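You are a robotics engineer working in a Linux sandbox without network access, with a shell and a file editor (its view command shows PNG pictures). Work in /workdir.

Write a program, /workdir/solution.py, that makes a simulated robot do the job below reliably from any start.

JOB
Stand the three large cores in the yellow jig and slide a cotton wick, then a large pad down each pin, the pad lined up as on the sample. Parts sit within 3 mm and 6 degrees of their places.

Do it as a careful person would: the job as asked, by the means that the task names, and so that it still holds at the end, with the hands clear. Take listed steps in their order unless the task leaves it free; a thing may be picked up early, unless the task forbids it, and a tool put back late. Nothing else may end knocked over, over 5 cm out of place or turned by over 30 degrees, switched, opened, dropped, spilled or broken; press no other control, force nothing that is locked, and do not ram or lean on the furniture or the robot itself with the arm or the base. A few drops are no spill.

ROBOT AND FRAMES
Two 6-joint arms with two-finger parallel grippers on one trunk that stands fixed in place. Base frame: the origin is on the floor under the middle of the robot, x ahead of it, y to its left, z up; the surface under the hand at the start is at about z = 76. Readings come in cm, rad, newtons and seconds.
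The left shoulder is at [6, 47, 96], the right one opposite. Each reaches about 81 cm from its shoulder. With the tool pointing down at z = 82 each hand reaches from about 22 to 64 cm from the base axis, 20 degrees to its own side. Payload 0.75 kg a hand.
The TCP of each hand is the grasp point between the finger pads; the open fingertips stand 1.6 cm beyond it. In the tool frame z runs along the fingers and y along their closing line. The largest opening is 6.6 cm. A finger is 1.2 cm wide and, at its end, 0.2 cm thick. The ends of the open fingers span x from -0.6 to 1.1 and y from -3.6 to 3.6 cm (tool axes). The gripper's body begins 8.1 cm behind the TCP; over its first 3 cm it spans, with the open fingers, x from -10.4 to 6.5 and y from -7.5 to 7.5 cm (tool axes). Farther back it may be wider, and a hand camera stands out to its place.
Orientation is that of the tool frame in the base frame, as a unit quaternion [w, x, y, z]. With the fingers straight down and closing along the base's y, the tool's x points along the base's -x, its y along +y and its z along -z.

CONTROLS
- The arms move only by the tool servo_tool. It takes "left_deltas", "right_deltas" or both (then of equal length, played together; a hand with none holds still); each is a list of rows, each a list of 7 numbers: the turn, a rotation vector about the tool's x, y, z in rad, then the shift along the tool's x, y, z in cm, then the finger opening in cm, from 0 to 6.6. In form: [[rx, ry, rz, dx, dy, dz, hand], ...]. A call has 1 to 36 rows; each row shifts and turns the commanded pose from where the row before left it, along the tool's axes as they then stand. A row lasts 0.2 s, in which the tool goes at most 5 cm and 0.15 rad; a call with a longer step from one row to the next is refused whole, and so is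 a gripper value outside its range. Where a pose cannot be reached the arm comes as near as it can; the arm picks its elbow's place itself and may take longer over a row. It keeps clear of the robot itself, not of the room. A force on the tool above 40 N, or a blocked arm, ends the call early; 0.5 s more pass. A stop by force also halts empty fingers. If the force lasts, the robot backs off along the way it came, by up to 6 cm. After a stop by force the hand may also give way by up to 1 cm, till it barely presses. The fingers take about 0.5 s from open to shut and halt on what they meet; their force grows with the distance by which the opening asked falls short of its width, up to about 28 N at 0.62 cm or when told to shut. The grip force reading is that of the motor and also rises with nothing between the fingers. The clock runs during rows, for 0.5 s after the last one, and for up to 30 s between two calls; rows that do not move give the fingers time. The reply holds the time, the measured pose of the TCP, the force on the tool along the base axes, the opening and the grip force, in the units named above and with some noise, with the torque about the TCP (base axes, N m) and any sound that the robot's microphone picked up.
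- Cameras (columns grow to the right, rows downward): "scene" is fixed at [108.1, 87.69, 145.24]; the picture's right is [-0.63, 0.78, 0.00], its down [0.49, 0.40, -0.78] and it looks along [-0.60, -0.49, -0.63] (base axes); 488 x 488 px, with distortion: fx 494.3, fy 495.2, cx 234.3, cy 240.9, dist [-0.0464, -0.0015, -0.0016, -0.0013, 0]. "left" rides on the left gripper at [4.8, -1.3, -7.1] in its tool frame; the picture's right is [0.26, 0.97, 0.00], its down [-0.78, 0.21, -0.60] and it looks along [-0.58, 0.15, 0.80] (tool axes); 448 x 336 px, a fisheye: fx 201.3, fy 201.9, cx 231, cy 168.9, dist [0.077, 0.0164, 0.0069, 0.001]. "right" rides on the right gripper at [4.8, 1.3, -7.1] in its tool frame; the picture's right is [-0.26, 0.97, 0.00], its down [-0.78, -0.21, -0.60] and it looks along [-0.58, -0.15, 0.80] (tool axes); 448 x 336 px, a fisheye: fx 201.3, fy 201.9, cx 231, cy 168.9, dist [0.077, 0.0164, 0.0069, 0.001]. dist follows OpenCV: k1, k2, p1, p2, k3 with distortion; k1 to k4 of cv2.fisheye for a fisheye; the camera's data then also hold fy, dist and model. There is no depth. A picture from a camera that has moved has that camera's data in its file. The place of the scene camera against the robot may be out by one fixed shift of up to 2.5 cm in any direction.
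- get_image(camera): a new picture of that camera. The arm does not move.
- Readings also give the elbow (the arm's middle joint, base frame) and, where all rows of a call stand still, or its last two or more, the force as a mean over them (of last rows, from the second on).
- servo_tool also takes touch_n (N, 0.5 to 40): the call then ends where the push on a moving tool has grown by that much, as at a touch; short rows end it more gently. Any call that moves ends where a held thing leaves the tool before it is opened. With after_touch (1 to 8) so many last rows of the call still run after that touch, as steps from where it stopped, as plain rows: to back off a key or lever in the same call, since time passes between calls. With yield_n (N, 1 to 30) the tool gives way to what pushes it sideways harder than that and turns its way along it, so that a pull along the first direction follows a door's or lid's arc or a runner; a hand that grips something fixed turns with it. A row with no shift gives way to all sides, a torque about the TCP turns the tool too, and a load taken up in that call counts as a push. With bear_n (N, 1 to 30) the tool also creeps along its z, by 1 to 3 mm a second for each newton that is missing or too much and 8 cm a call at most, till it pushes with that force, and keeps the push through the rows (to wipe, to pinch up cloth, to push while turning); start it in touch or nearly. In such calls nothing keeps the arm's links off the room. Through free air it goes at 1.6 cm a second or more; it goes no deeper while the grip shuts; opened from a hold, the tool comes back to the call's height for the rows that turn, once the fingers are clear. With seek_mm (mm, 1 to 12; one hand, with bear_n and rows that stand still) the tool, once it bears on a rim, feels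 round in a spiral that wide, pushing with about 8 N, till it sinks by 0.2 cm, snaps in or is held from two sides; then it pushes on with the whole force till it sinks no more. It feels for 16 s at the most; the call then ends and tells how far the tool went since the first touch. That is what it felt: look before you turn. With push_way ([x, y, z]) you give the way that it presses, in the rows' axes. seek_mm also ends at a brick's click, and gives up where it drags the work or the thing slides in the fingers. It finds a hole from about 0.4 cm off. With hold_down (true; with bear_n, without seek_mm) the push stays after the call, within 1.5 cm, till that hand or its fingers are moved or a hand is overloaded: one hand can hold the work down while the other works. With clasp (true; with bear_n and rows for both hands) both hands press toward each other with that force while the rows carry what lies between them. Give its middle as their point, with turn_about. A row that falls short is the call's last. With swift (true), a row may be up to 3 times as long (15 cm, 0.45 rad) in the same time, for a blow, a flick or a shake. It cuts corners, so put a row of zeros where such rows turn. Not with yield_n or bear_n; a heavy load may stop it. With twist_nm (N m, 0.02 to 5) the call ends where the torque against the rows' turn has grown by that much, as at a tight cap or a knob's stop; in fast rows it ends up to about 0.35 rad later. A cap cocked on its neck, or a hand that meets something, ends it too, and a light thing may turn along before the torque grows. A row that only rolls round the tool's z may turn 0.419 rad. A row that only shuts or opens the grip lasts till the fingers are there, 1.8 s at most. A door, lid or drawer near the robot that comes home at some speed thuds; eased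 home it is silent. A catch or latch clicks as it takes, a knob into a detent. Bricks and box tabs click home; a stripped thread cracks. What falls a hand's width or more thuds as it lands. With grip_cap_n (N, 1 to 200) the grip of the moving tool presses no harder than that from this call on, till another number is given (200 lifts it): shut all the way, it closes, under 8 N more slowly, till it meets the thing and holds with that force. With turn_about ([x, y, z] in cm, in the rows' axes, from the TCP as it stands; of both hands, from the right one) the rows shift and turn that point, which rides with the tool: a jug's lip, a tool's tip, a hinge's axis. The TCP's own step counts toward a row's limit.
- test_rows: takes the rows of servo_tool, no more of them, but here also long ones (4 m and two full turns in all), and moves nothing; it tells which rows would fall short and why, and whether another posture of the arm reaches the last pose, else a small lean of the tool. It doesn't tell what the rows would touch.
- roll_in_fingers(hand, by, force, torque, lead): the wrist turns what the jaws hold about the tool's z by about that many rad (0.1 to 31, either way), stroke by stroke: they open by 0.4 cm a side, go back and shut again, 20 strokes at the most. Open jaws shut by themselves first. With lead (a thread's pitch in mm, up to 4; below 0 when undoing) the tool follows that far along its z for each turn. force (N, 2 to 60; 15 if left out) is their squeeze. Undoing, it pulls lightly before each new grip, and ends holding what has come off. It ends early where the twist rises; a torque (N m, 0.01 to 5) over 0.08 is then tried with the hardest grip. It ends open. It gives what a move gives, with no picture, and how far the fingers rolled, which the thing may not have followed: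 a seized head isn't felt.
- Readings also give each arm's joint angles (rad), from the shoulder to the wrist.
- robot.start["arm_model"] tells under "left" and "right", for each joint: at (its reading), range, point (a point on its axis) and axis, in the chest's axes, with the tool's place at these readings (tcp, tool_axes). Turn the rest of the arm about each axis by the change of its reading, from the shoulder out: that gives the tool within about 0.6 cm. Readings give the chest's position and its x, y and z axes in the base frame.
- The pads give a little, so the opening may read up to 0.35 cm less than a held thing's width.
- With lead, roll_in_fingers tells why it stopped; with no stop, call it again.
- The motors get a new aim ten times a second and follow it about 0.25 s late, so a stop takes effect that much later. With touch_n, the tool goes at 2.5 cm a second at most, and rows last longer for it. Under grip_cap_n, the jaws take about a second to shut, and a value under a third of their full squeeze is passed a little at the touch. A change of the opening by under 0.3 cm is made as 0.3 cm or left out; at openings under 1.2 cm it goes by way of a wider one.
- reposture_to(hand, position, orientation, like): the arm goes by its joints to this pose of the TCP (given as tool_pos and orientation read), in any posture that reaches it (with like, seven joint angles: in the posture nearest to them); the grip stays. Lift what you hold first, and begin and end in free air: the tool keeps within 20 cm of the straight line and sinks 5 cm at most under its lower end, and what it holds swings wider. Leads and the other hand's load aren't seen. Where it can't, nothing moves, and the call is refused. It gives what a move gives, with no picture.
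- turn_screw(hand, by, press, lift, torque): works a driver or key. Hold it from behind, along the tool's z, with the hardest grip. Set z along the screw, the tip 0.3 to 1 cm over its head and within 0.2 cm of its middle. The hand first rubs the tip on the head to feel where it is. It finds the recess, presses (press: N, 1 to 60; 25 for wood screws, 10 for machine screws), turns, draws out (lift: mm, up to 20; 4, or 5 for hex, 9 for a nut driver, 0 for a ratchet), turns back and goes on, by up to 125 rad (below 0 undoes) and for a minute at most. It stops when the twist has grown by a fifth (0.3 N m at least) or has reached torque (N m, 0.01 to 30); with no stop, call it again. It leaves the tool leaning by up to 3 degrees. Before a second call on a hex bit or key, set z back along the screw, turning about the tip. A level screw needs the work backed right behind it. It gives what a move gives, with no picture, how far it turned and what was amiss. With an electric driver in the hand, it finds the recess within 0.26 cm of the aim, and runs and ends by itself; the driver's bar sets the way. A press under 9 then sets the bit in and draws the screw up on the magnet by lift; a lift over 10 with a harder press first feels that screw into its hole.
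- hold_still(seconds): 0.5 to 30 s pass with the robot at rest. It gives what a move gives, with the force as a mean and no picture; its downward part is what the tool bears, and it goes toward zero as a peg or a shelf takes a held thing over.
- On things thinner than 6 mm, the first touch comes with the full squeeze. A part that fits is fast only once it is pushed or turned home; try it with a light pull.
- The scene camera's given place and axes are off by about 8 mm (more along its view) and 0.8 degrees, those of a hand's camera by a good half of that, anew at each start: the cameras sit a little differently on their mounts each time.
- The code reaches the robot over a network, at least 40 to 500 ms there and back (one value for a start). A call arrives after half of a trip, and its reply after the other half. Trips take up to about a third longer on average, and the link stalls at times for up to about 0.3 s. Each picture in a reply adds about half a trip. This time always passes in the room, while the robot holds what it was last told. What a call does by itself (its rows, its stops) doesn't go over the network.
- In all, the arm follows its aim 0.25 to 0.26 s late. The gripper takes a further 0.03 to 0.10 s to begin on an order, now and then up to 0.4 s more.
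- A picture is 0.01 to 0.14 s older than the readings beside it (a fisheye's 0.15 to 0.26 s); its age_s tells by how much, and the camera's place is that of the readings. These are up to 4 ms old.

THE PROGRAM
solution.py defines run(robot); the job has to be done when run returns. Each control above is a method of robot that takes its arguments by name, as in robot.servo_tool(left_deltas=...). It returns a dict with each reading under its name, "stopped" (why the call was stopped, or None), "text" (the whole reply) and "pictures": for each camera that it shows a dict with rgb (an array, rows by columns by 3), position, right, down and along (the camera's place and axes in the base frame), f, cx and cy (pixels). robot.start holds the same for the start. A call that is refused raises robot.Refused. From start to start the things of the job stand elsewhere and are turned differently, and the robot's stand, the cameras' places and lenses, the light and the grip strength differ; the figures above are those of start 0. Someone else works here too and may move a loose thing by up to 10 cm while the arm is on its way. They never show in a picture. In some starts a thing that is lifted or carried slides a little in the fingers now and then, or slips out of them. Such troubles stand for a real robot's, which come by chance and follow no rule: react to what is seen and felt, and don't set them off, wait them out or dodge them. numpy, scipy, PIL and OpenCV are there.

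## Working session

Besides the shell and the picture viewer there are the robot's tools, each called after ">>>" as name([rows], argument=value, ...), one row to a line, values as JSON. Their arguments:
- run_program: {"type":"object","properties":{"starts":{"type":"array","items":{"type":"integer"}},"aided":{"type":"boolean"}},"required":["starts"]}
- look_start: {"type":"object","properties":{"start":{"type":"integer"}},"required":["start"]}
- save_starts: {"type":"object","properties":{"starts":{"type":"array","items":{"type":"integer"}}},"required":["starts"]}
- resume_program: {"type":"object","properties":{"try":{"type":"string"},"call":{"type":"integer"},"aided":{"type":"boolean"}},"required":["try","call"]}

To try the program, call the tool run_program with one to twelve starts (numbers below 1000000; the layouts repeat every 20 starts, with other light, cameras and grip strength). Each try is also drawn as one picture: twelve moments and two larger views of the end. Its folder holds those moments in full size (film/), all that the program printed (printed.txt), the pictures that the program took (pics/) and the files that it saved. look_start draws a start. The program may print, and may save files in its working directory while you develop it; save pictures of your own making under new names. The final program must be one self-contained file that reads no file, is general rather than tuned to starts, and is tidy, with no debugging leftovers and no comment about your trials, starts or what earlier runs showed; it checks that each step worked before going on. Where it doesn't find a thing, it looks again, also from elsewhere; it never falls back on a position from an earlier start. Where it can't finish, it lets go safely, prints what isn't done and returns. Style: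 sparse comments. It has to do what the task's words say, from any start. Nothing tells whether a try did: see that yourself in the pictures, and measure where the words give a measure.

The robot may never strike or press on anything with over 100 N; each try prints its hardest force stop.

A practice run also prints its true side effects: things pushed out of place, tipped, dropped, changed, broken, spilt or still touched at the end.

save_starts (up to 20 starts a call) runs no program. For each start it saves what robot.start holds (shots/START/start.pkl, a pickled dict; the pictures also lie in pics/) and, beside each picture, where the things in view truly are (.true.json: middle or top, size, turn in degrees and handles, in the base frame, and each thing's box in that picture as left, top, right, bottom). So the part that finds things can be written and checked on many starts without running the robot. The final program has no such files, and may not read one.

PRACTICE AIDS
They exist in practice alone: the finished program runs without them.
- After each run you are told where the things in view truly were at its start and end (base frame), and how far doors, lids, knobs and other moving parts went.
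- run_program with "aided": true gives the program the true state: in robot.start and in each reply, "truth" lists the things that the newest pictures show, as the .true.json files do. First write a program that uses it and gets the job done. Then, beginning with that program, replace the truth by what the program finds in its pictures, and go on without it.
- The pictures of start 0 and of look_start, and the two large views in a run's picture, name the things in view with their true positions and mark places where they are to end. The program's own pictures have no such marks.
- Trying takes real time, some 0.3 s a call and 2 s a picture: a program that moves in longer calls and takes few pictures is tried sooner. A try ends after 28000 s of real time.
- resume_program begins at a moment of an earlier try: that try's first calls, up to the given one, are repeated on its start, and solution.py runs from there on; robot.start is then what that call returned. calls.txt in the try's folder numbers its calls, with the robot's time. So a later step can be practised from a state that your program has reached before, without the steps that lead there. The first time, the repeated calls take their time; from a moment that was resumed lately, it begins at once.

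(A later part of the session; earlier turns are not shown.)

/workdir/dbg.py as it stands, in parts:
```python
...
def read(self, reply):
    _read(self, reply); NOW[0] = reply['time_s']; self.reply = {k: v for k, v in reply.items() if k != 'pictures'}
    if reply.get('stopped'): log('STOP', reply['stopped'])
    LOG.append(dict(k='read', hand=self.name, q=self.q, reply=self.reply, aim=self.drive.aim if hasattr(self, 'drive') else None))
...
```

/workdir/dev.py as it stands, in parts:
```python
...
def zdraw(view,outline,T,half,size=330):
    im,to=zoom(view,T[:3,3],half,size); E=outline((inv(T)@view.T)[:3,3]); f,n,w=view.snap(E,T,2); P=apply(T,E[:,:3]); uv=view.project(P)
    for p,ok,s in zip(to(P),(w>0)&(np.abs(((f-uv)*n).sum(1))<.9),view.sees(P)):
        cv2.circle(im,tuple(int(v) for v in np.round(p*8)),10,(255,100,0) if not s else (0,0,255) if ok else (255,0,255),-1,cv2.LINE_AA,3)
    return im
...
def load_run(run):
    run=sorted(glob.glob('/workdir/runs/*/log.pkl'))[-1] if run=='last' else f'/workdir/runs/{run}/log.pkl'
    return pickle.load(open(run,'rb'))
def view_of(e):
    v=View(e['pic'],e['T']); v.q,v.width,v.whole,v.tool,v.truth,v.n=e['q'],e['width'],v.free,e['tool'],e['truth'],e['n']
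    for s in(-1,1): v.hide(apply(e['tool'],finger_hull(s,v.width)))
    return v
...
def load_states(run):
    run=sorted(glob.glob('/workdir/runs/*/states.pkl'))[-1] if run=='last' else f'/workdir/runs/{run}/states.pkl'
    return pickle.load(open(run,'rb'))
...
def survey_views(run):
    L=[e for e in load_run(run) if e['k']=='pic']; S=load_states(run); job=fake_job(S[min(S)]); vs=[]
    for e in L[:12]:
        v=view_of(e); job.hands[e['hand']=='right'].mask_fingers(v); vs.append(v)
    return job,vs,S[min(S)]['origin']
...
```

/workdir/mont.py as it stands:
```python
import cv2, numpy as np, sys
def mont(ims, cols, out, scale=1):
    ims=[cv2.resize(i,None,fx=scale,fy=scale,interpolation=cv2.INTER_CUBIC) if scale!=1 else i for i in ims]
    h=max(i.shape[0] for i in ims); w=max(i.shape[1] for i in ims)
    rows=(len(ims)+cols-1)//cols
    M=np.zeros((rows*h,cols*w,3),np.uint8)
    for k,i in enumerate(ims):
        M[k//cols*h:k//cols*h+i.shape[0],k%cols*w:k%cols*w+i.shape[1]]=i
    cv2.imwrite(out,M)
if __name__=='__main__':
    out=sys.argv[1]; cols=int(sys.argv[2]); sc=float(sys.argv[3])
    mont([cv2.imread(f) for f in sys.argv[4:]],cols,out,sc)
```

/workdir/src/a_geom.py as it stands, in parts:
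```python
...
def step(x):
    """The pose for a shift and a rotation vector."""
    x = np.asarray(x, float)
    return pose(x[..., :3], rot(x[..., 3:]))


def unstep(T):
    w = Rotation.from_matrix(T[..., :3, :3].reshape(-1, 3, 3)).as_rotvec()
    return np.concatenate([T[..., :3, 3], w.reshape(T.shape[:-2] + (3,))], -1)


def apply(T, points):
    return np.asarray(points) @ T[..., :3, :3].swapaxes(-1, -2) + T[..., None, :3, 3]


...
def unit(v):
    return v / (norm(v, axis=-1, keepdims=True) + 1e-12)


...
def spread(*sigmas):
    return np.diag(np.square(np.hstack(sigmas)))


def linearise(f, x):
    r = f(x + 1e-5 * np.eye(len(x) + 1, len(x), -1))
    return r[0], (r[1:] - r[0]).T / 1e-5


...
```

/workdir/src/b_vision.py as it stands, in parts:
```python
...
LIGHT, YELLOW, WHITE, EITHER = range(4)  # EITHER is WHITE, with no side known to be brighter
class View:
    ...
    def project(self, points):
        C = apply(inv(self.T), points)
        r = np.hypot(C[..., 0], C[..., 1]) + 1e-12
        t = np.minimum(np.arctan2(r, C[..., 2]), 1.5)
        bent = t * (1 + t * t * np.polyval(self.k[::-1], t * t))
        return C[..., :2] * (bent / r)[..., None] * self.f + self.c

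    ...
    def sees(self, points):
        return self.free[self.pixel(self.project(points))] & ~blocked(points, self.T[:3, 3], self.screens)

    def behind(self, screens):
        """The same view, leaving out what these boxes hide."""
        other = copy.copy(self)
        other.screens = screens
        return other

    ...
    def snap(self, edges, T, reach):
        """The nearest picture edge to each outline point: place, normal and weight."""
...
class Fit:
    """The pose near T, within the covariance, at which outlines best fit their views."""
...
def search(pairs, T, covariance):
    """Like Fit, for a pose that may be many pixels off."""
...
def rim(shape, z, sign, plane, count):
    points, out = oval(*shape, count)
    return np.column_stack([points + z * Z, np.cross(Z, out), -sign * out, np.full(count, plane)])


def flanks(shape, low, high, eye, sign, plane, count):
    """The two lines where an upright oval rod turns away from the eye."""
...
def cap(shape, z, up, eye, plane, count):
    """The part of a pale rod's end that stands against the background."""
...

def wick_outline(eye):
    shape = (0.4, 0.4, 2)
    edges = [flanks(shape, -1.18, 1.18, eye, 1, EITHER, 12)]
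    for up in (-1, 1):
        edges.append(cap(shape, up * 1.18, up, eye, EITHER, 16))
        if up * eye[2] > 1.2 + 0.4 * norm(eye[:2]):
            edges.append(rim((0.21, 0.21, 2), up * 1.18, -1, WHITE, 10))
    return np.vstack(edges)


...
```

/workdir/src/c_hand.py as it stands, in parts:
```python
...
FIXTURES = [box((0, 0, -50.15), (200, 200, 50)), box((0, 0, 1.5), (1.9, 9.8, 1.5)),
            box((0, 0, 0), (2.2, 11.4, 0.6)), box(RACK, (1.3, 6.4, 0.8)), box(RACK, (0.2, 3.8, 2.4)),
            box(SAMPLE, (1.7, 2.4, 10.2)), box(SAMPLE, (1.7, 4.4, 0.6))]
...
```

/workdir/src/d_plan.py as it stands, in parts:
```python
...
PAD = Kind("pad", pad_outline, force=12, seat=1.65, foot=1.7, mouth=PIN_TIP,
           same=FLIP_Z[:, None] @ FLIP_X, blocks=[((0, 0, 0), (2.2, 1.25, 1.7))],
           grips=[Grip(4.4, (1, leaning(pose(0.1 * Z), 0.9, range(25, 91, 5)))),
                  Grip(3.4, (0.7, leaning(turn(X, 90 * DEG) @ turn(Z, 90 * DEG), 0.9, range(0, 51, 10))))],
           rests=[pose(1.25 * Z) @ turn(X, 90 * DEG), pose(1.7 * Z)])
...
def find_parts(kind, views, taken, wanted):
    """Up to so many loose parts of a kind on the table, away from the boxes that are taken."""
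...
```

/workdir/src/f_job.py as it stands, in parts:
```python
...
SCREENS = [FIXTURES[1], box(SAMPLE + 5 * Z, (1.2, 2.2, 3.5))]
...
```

View /workdir/v/a.png

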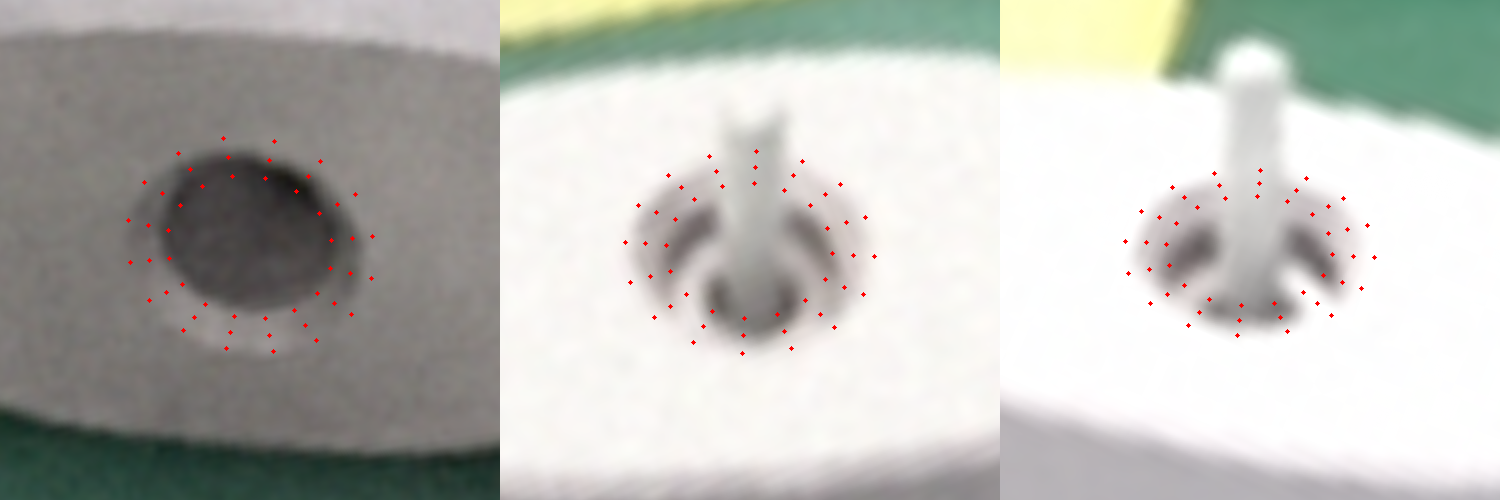

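```bash
cd /workdir; export OMP_NUM_THREADS=1; cat > t.py <<'E'
exec(open('dev.py').read())
for run in ('015_start3','015_start10','015_start15','016_start10'):
    L=[e for e in load_run(run) if e['k']=='read']
    print(run)
    for i,e in enumerate(L):
        if e['reply'].get('stopped'):
            h=e['hand']; print('  ',e['reply']['stopped'][:50],[(round(x['reply']['time_s']),x['reply'][h+'_gripper_width'],x['reply'][h+'_finger_force']) for x in L[i-1:i+3]])
    print('  pad grips',[(e['reply'][e['hand']+'_gripper_width'],e['reply'][e['hand']+'_finger_force']) for e in L if 2<e['reply'][e['hand']+'_gripper_width']<3.55 and e['reply'][e['hand']+'_finger_force']>.5][:14])
E
python3 t.py
```

```text
015_start3
  pad grips [(2.81, 10.3), (2.87, 10.2), (3.2, 6.0), (3.37, 4.9), (3.37, 6.0), (3.4, 5.8), (3.33, 5.1), (2.94, 8.4), (3.23, 6.1), (2.71, 8.9), (3.37, 5.6), (3.23, 6.6), (3.4, 5.6), (3.3, 6.4)]
015_start10
  pad grips [(3.16, 6.9), (2.8, 8.2), (2.76, 8.3), (2.76, 9.3), (2.84, 8.4), (3.16, 6.6), (2.76, 8.7), (2.72, 9.6), (2.72, 8.1), (3.16, 7.4), (2.8, 8.7), (2.8, 8.5), (2.8, 8.8), (3.28, 7.0)]
015_start15
  pad grips [(3.43, 6.0), (3.22, 8.1), (3.39, 6.6), (3.01, 8.3), (3.33, 7.6), (3.22, 7.4), (2.8, 8.5), (2.97, 8.2), (3.22, 7.2), (2.83, 9.6), (3.36, 5.8), (3.29, 5.2), (2.94, 8.7), (3.39, 5.3)]
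016_start10
   stopped in row 3 (right hand): the held thing left [(238, 3.04, 0.8), (240, 2.64, 7.4), (242, 4.72, 0.1), (245, 3.32, 5.1)]
   stopped in row 3 (right hand): the held thing left [(242, 4.72, 0.1), (245, 3.32, 5.1), (246, 3.4, 4.9), (248, 3.4, 4.7)]
   stopped in row 7 (right hand): the held thing left [(264, 3.12, 9.1), (267, 2.88, 1.5), (270, 2.88, 2.0), (274, 2.88, 2.0)]
   stopped in row 32 (left hand): the held thing left [(306, 3.92, 1.2), (314, 3.88, 0.1), (317, 3.88, 0.0), (326, 3.88, 0.1)]
  pad grips [(3.04, 0.8), (2.64, 7.4), (3.32, 5.1), (3.4, 4.9), (3.4, 4.7), (3.4, 3.7), (2.96, 4.0), (3.12, 8.7), (3.08, 7.8), (3.12, 9.1), (2.88, 1.5), (2.88, 2.0), (2.88, 2.0), (2.88, 1.6)]
```

```bash
cd /workdir; export OMP_NUM_THREADS=1; cat > t.py <<'E'
exec(open('dev.py').read())
DIM=dict(a=2.187,b=1.248,pn=2.68,h=1.64,r=.45,d=1.57,ia=2.15,ib=1.2,ih=1.68)
RAT=[1,X]
def pad_outline(eye):
    D=DIM; shape=(D['a'],D['b'],D['pn'])
    edges=[flanks(shape,-1.6,1.6,eye,1,WHITE,12)]+[cap(shape,up*D['h'],up,eye,WHITE,40) for up in(-1,1)]
    up=np.sign(eye[2]); steep=(abs(eye[2])-1.7)/norm(eye[:2])
    if steep>.35:
        near=rim((D['ia'],D['ib'],D['pn']),up*D['ih'],1,EITHER,30); edges.append(near[((eye-near[:,:3])*near[:,6:9]).sum(1)<-.3*norm(eye[:2])])
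    if steep>.9: edges.append(rim((D['r'],D['r'],2),up*D['d'],-1,WHITE,12))
    return np.vstack(edges)
def squeezed(outline, axis, ratio):
    S = np.eye(3) + (ratio - 1) * np.outer(axis, axis)
    def squashed(eye):
        edges = outline(inv(S) @ eye)
        return np.hstack([(edges[:, :9].reshape(-1, 3) @ S).reshape(-1, 9), edges[:, 9:]])
    return squashed
groups=[]
for run in ('016_start15','016_start10','015_start3','015_start10'):
    L=load_run(run); P={e['n']:e for e in L if e['k']=='pic'}; S=load_states(run); O=S[min(S)]['origin']
    N=[e for e in L if e['k']=='note' and e['what']=='fit' and e['kind']=='pad']; k=0
    for e in N:
        held=len(e['views'])==1 and e['screens']==[[]]
        vs=[view_of(P[n]).behind(s) for n,s in zip(e['views'],e['screens'])]; T=e['T']
        if held and run=='016_start15' and vs[0].n in(47,48,49,50,51,81,82,83,84) or held and run=='016_start10' and vs[0].n in(42,43,49):
            H=e['prior'] if vs[0].n not in(82,83,84,43) else first
            first=H; nominal=4.4 if abs(H[1,0])>.7 else 3.4
            o=squeezed(pad_outline,H[1,:3],vs[0].width/nominal); T=P[vs[0].n]['tool']@H
            f=search([(vs[0],o)],T,spread([.1]*3,[.05]*3)); groups.append((vs,f.T,spread([.06]*3,[.03]*3),o))
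        elif not held and (len(vs)==3 and np.ptp(e['views'])==2 and e['views'][0]<e['views'][2] or T[2,3]>5 and len(vs)==1):
            k+=1
            if k<3 or run[2]=='6': groups.append((vs,T,spread([.06]*3,[.03]*3),pad_outline))
print(len(groups))
def fit_dims(groups,keys,rounds=3):
    Ts=[g[1] for g in groups]
    for it in range(rounds):
        H=np.diag([1/.1**2 if k[-1]!='n' else 1/.3**2 for k in keys]); g=np.zeros(len(keys)); sup=[]
        for i,(vs,T0,C,outline) in enumerate(groups):
            f=Fit([(v,outline) for v in vs],T0,C,(4,3,2,2),start=Ts[i]); T=Ts[i]=f.T; sup.append(f.support); R=[]
            for v in vs:
                eye=(inv(T)@v.T)[:3,3]; E=outline(eye); fd,n,w=v.snap(E,T,2); w=w*v.sees(apply(T,E[:,:3]))
                res=lambda E,d:((v.project(apply(T@step(d),E[:,:3]))-fd)*n).sum(-1)
                r,J=linearise(lambda d:res(E,d),np.zeros(6)); D=[]
                for k in keys:
                    DIM[k]+=1e-5; E2=outline(eye); DIM[k]-=1e-5
                    D.append(np.clip((res(E2,np.zeros(6))-r)/1e-5,-60,60) if len(E2)==len(E) else 0*r)
                R.append(np.column_stack([J,*D,r])*(w/np.sqrt(1+(r/.5)**2))[:,None])
            R=np.vstack(R); M=R.T@R; M[:6,:6]+=inv(C); pr=inv(C)@unstep(inv(T0)@T); M[:6,-1]+=pr; M[-1,:6]+=pr
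            S=M[6:,6:]-M[6:,:6]@inv(M[:6,:6])@M[:6,6:]; H+=S[:-1,:-1]; g+=S[:-1,-1]
        d=-np.linalg.solve(H,g)
        for k,x in zip(keys,d): DIM[k]+=x
        print({k:round(float(DIM[k]),3) for k in keys},np.mean(sup).round(3))
    print(np.round(sup,2))
    return Ts
Ts=fit_dims(groups,list(DIM),4)
mont([zdraw(vs[-1],o,T,4,265) for (vs,_,_,o),T in list(zip(groups,Ts))][:24],6,'v/a.png',1)
E
python3 t.py
```

```text
26
{'a': 2.186, 'b': 1.246, 'pn': 2.706, 'h': 1.641, 'r': 0.443, 'd': 1.561, 'ia': 2.137, 'ib': 1.197, 'ih': 1.699} 0.773
{'a': 2.185, 'b': 1.245, 'pn': 2.717, 'h': 1.642, 'r': 0.44, 'd': 1.557, 'ia': 2.131, 'ib': 1.198, 'ih': 1.713} 0.776
{'a': 2.185, 'b': 1.244, 'pn': 2.724, 'h': 1.642, 'r': 0.438, 'd': 1.558, 'ia': 2.125, 'ib': 1.193, 'ih': 1.718} 0.774
{'a': 2.185, 'b': 1.244, 'pn': 2.727, 'h': 1.643, 'r': 0.438, 'd': 1.559, 'ia': 2.119, 'ib': 1.186, 'ih': 1.719} 0.767
[0.94 0.86 0.81 0.72 0.71 0.69 0.68 0.64 0.92 0.84 0.71 0.66 0.66 0.66 0.74 0.66 0.67 0.9  0.86 0.57 0.91 0.8  0.89 0.78 0.87 0.79]
```

View /workdir/v/a.png

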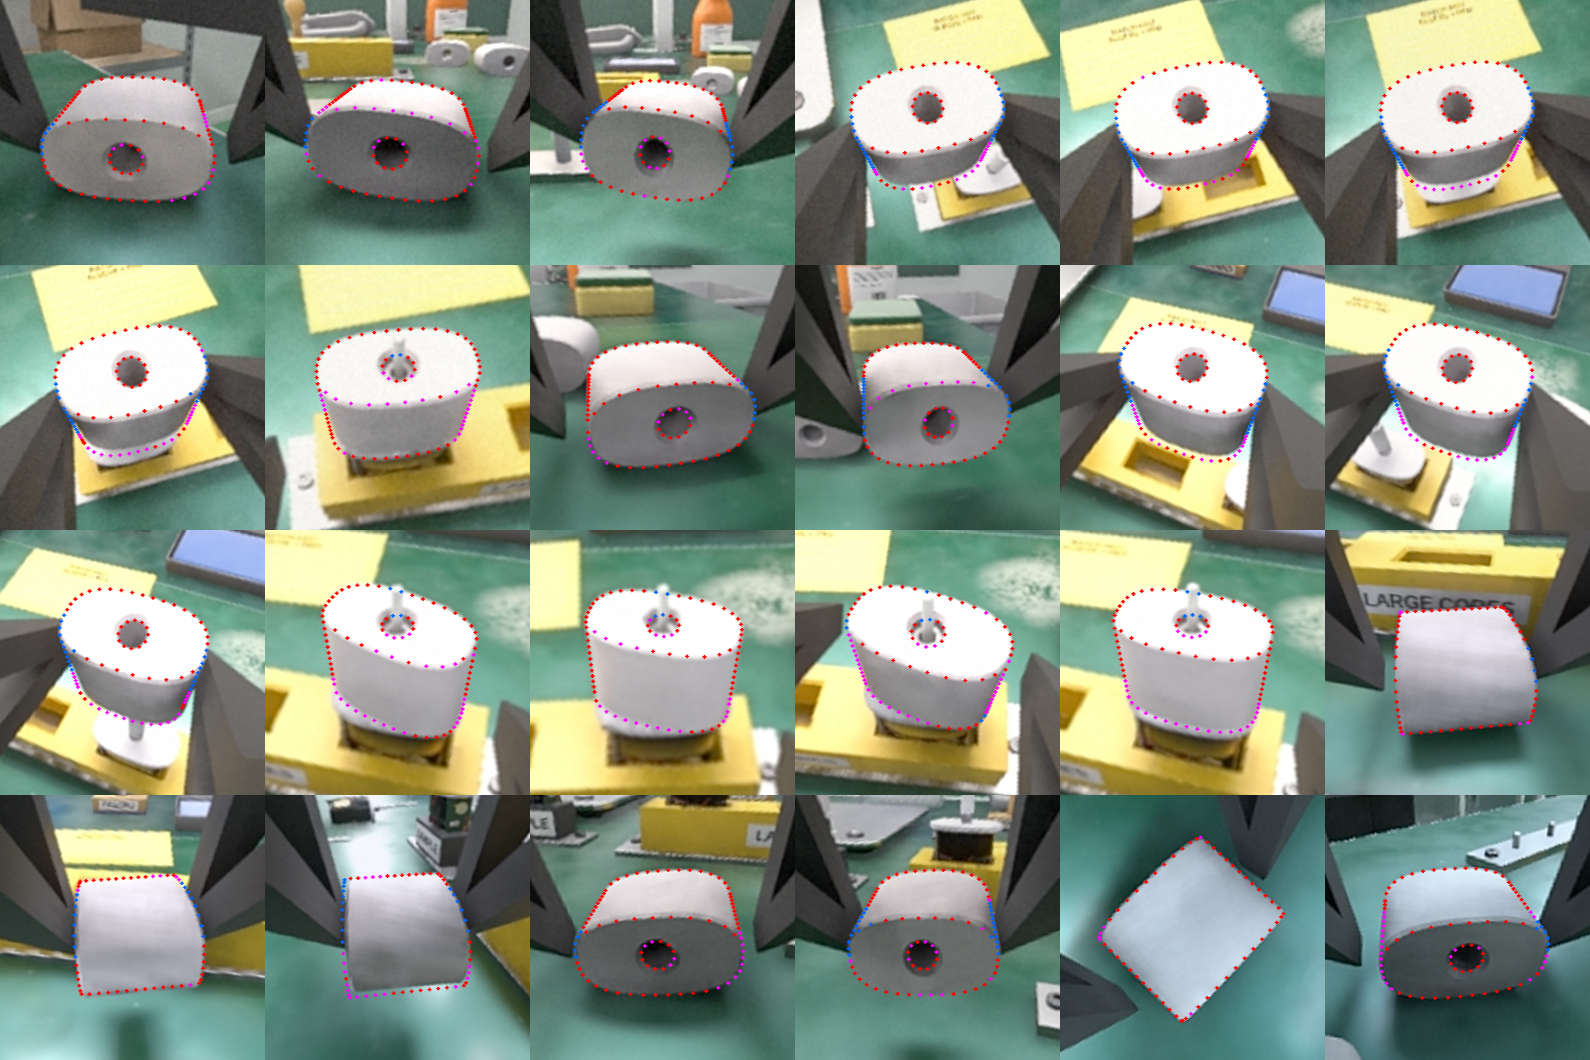

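```bash
cd /workdir; export OMP_NUM_THREADS=1; cat > ed.py <<'E'
def sub(f,a,b):
    f='/workdir/src/'+f; s=open(f).read(); assert s.count(a)==1,(f,a,s.count(a)); open(f,'w').write(s.replace(a,b))
def cut(f,a,b,new):
    f='/workdir/src/'+f; s=open(f).read(); i=s.index(a); j=s.index(b,i) if b else len(s); open(f,'w').write(s[:i]+new+s[j:])
E
python3 - <<'E'
from ed import *
cut('b_vision.py','def pad_outline(eye):','def wick_outline','''def pad_outline(eye):
    shape, end, steep = (2.185, 1.245, 2.72), np.sign(eye[2]), (abs(eye[2]) - 1.7) / norm(eye[:2])
    edges = [flanks(shape, -1.6, 1.6, eye, 1, EITHER, 12)]
    edges += [cap(shape, up * 1.64, up, eye, EITHER, 40) for up in (-1, 1)]
    if steep > 0.35:
        face = rim((2.13, 1.195, 2.72), end * 1.71, 1, EITHER, 24)
        edges.append(face[face[:, 6:8] @ unit(eye[:2]) < -0.3])
    if steep > 0.9:
        edges.append(rim((0.44, 0.44, 2), end * 1.56, -1, WHITE, 12))
    return np.vstack(edges)


def squashed(outline, axis, ratio):
    scale = np.eye(3) + (ratio - 1) * np.outer(axis, axis)

    def narrower(eye):
        edges = outline(inv(scale) @ eye)
        return np.hstack([(edges[:, :9].reshape(-1, 3) @ scale).reshape(-1, 9), edges[:, 9:]])
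    return narrower


''')
E
cat > t.py <<'E'
exec(open('dev.py').read())
for run in ('016_start15','016_start10','015_start3','014_start8'):
    job,vs,O=survey_views(run); job.parts=[]
    t=time.time(); f=find_parts(PAD,[v.behind(SCREENS) for v in vs],FIXTURES[1:],5)
    tr=np.array([t['centre'] for v in vs for t in v.truth if t['name']=='large pad'])-O
    print(run,[(round(m,2),T[:2,3].round(1),norm(tr-T[:3,3],axis=1).min().round(2)) for m,T in f],time.time()-t)
L=load_run('016_start15'); P={e['n']:e for e in L if e['k']=='pic'}
for e in [e for e in L if e['k']=='note' and e['what']=='fit' and e['kind']=='pad' and e['T'][2,3]>5 and e['T'][2,3]<7.3 and e['screens']!=[[]]]:
    vs=[view_of(P[n]).behind(s) for n,s in zip(e['views'],e['screens'])]
    f=search([(v,pad_outline) for v in vs],e['prior'],spread(0.12, 0.12, 0.25, 0.03, 0.03, 0.1))
    t=min([t for t in vs[-1].truth if t['name']=='large pad'],key=lambda t:norm(np.array(t['centre'])-O*0-np.array([53.5,8,76])-f.T[:3,3]))
    print(e['views'],round(f.support,2),f.T[:3,3].round(2),t['centre'],t['yaw'],np.degrees(np.arctan2(f.T[1,0],f.T[0,0])).round(1),np.degrees(np.arctan2(e['T'][1,0],e['T'][0,0])).round(1))
E
python3 t.py
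```

```text
016_start15 [(np.float64(0.98), array([-16.3, -12.3]), np.float64(0.21)), (np.float64(0.94), array([  1.4, -19.5]), np.float64(0.14)), (np.float64(0.86), array([  7.1, -15.8]), np.float64(0.08)), (np.float64(0.68), array([-11.3,  10.5]), np.float64(23.32))] 8.416748523712158
016_start10 [(np.float64(0.94), array([-5. , -1.3]), np.float64(0.08)), (np.float64(0.92), array([ -9.3, -15.8]), np.float64(0.16)), (np.float64(0.91), array([  9.7, -13.1]), np.float64(0.1))] 9.946954727172852
015_start3 [(np.float64(0.99), array([ -2.3, -24.2]), np.float64(0.05)), (np.float64(0.98), array([ -5.6, -17.3]), np.float64(0.13))] 11.033640623092651
014_start8 [(np.float64(0.98), array([  7.6, -25.5]), np.float64(0.13)), (np.float64(0.97), array([  5.5, -18.1]), np.float64(0.17)), (np.float64(0.93), array([ -7.5, -21.8]), np.float64(0.14)), (np.float64(0.68), array([ 1.8, -6.9]), np.float64(11.93))] 8.671095609664917
[55] 0.76 [-0.01  6.56  6.98] [53.5, 14.6, 83.0] -93.0 89.1 88.8
[89] 0.88 [ 0.06 -6.6   6.95] [53.6, 1.4, 83.0] 74.0 -104.8 -103.5
[90] 0.79 [ 0.04 -6.59  6.98] [53.6, 1.4, 83.0] 74.0 -106.5 -105.7
[90, 91] 0.85 [ 0.03 -6.58  6.98] [53.6, 1.4, 83.0] 74.0 -106.3 -105.2
[90, 91, 92] 0.85 [ 0.04 -6.58  6.98] [53.6, 1.4, 83.0] 74.0 -106.4 -105.3
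[94] 0.64 [-0.   -6.59  7.  ] [53.6, 1.5, 83.0] 88.0 -93.3 -92.2
```

```bash
cd /workdir; export OMP_NUM_THREADS=1; cat > t.py <<'E'
exec(open('dev.py').read())
for run in ('016_start15','016_start10'):
    L=[e for e in load_run(run) if e['k']=='read' and e['aim'] is not None]
    print(run)
    for i,e in enumerate(L[:-2]):
        h=e['hand']; s=1 if h=='right' else -1
        if (L[i-1]['reply'][h+'_gripper_width']-e['reply'][h+'_gripper_width']>.8 and L[i+1]['reply'][h+'_tool_pos'][2]-e['reply'][h+'_tool_pos'][2]>1) or e['reply'].get('stopped'):
            print('  ',round(e['reply']['time_s']),'STOP' if e['reply'].get('stopped') else '    ',[(x['aim'][:3,3]-x['reply'][h+'_tool_pos']).round(2) for x in L[i-1:i+3]],[x['reply'][h+'_tool_pos'][2] for x in L[i-1:i+3]])
print([e['reply']['text'] for e in L if e['reply'].get('stopped')][-1][:400])
E
python3 t.py | sed 's/array//g'
```

```text
016_start15
   131      [([0.22, 0.  , 0.36]), ([ 0.24, -0.  ,  0.33]), ([0.25, 0.11, 0.57]), ([ 0.28, -0.04,  0.83])] [78.12, 78.12, 81.4, 85.7]
   179      [([ 0.41, -0.37,  1.31]), ([ 0.32, -0.29,  1.21]), ([ 0.25, -0.25,  1.02]), ([ 0.15, -0.07,  1.33])] [79.08, 79.18, 82.97, 89.6]
   230 STOP [([ 0.32, -0.44,  1.24]), ([ 0.31, -0.42,  1.22]), ([ 0.37, -0.33,  1.19]), ([ 0.34, -0.33,  1.26])] [78.22, 78.24, 78.33, 78.36]
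   233 STOP [([ 0.31, -0.42,  1.22]), ([ 0.37, -0.33,  1.19]), ([ 0.34, -0.33,  1.26]), ([ 0.3 , -0.34,  1.27])] [78.24, 78.33, 78.36, 78.35]
   248 STOP [([ 0.33, -0.34,  1.12]), ([ 0.33, -0.34,  4.85]), ([ 0.21, -0.37,  1.45]), ([ 0.44, -0.46,  1.53])] [78.5, 78.44, 83.42, 80.16]
   284 STOP [([ 0.34, -0.49,  1.14]), ([ 0.35, -0.41,  1.12]), ([ 0.34, -0.49,  1.73]), ([0.19, 0.1 , 0.73])] [78.33, 78.35, 81.31, 89.88]
   341      [([ 0.26, -0.14,  0.63]), ([ 0.26, -0.16,  0.63]), ([ 0.43, -0.28,  0.98]), ([ 0.36, -0.33,  0.94])] [78.1, 78.1, 81.32, 80.57]
   379      [([ 0.28, -0.19,  0.63]), ([ 0.28, -0.21,  0.62]), ([ 0.4 , -0.15,  0.85]), ([ 0.27, -0.18,  1.41])] [78.34, 78.34, 81.67, 85.01]
   429      [([ 0.33, -0.29,  1.04]), ([ 0.41, -0.2 ,  0.86]), ([ 0.39, -0.29,  1.06]), ([ 0.29, -0.21,  1.52])] [79.21, 79.4, 82.94, 89.7]
   491 STOP [([0.37, 0.16, 1.19]), ([0.32, 0.13, 1.14]), ([0.39, 0.24, 1.59]), ([0.38, 0.19, 1.49])] [77.98, 78.03, 81.08, 89.4]
   544 STOP [([0.29, 0.34, 1.38]), ([0.27, 0.29, 1.18]), ([0.22, 0.35, 1.56]), ([0.23, 0.35, 1.57])] [83.6, 83.77, 83.32, 83.31]
016_start10
   115      [([ 0.33, -0.38,  0.92]), ([ 0.3 , -0.33,  0.93]), ([ 0.28, -0.27,  0.91]), ([ 0.33, -0.27,  1.24])] [78.17, 78.19, 81.78, 84.81]
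   178      [([ 0.23, -0.32,  1.33]), ([ 0.27, -0.32,  1.33]), ([ 0.3 , -0.32,  1.1 ]), ([ 0.11, -0.15,  1.42])] [79.56, 79.56, 83.31, 89.9]
   240 STOP [([0.19, 0.38, 0.81]), ([0.18, 0.36, 0.79]), ([0.22, 0.37, 0.83]), ([0.22, 0.4 , 0.82])] [78.32, 78.34, 78.34, 78.35]
   245 STOP [([0.22, 0.37, 0.83]), ([0.22, 0.4 , 0.82]), ([0.23, 0.42, 0.83]), ([0.25, 0.42, 0.83])] [78.34, 78.35, 78.35, 78.35]
   254      [([0.24, 0.42, 0.82]), ([0.22, 0.39, 0.78]), ([0.25, 0.42, 1.17]), ([0.37, 0.37, 1.13])] [78.36, 78.4, 81.56, 80.74]
   267 STOP [([0.3 , 0.35, 0.89]), ([0.36, 0.33, 0.8 ]), ([0.3 , 0.4 , 1.36]), ([0.34, 0.17, 0.94])] [79.21, 78.47, 83.26, 80.82]
   303      [([ 0.26, -0.44,  1.02]), ([ 0.23, -0.4 ,  1.01]), ([ 0.15, -0.35,  1.26]), ([ 0.19, -0.13,  1.07])] [78.16, 78.18, 81.49, 89.4]
   314 STOP [([ 0.15, -0.35,  1.26]), ([ 0.19, -0.13,  1.07]), ([ 0.11, -0.05,  1.67]), ([ 0.09, -0.26,  0.84])] [81.49, 89.4, 94.18, 81.11]
time_s: 314.0
left_tool_pos: [46.85, 8.25, 89.4]
left_orientation: [0.019, 0.883, -0.033, 0.468]
left_force: [-2.1, 4.3, 0.2]
left_wrist_torque: [-0.05, -0.03, -0.22]
left_gripper_width: 3.88
left_finger_force: 0.1
left_joint angles: [0.993, 0.545, 0.0, 1.669, -1.353, 0.737, -1.229]
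left_elbow: [17.31, 29.69, 118.6]
right_tool_pos: [34.4, -42.78, 105.72]
right_orientation: [0.047, -0.072, 0.996, 0
```

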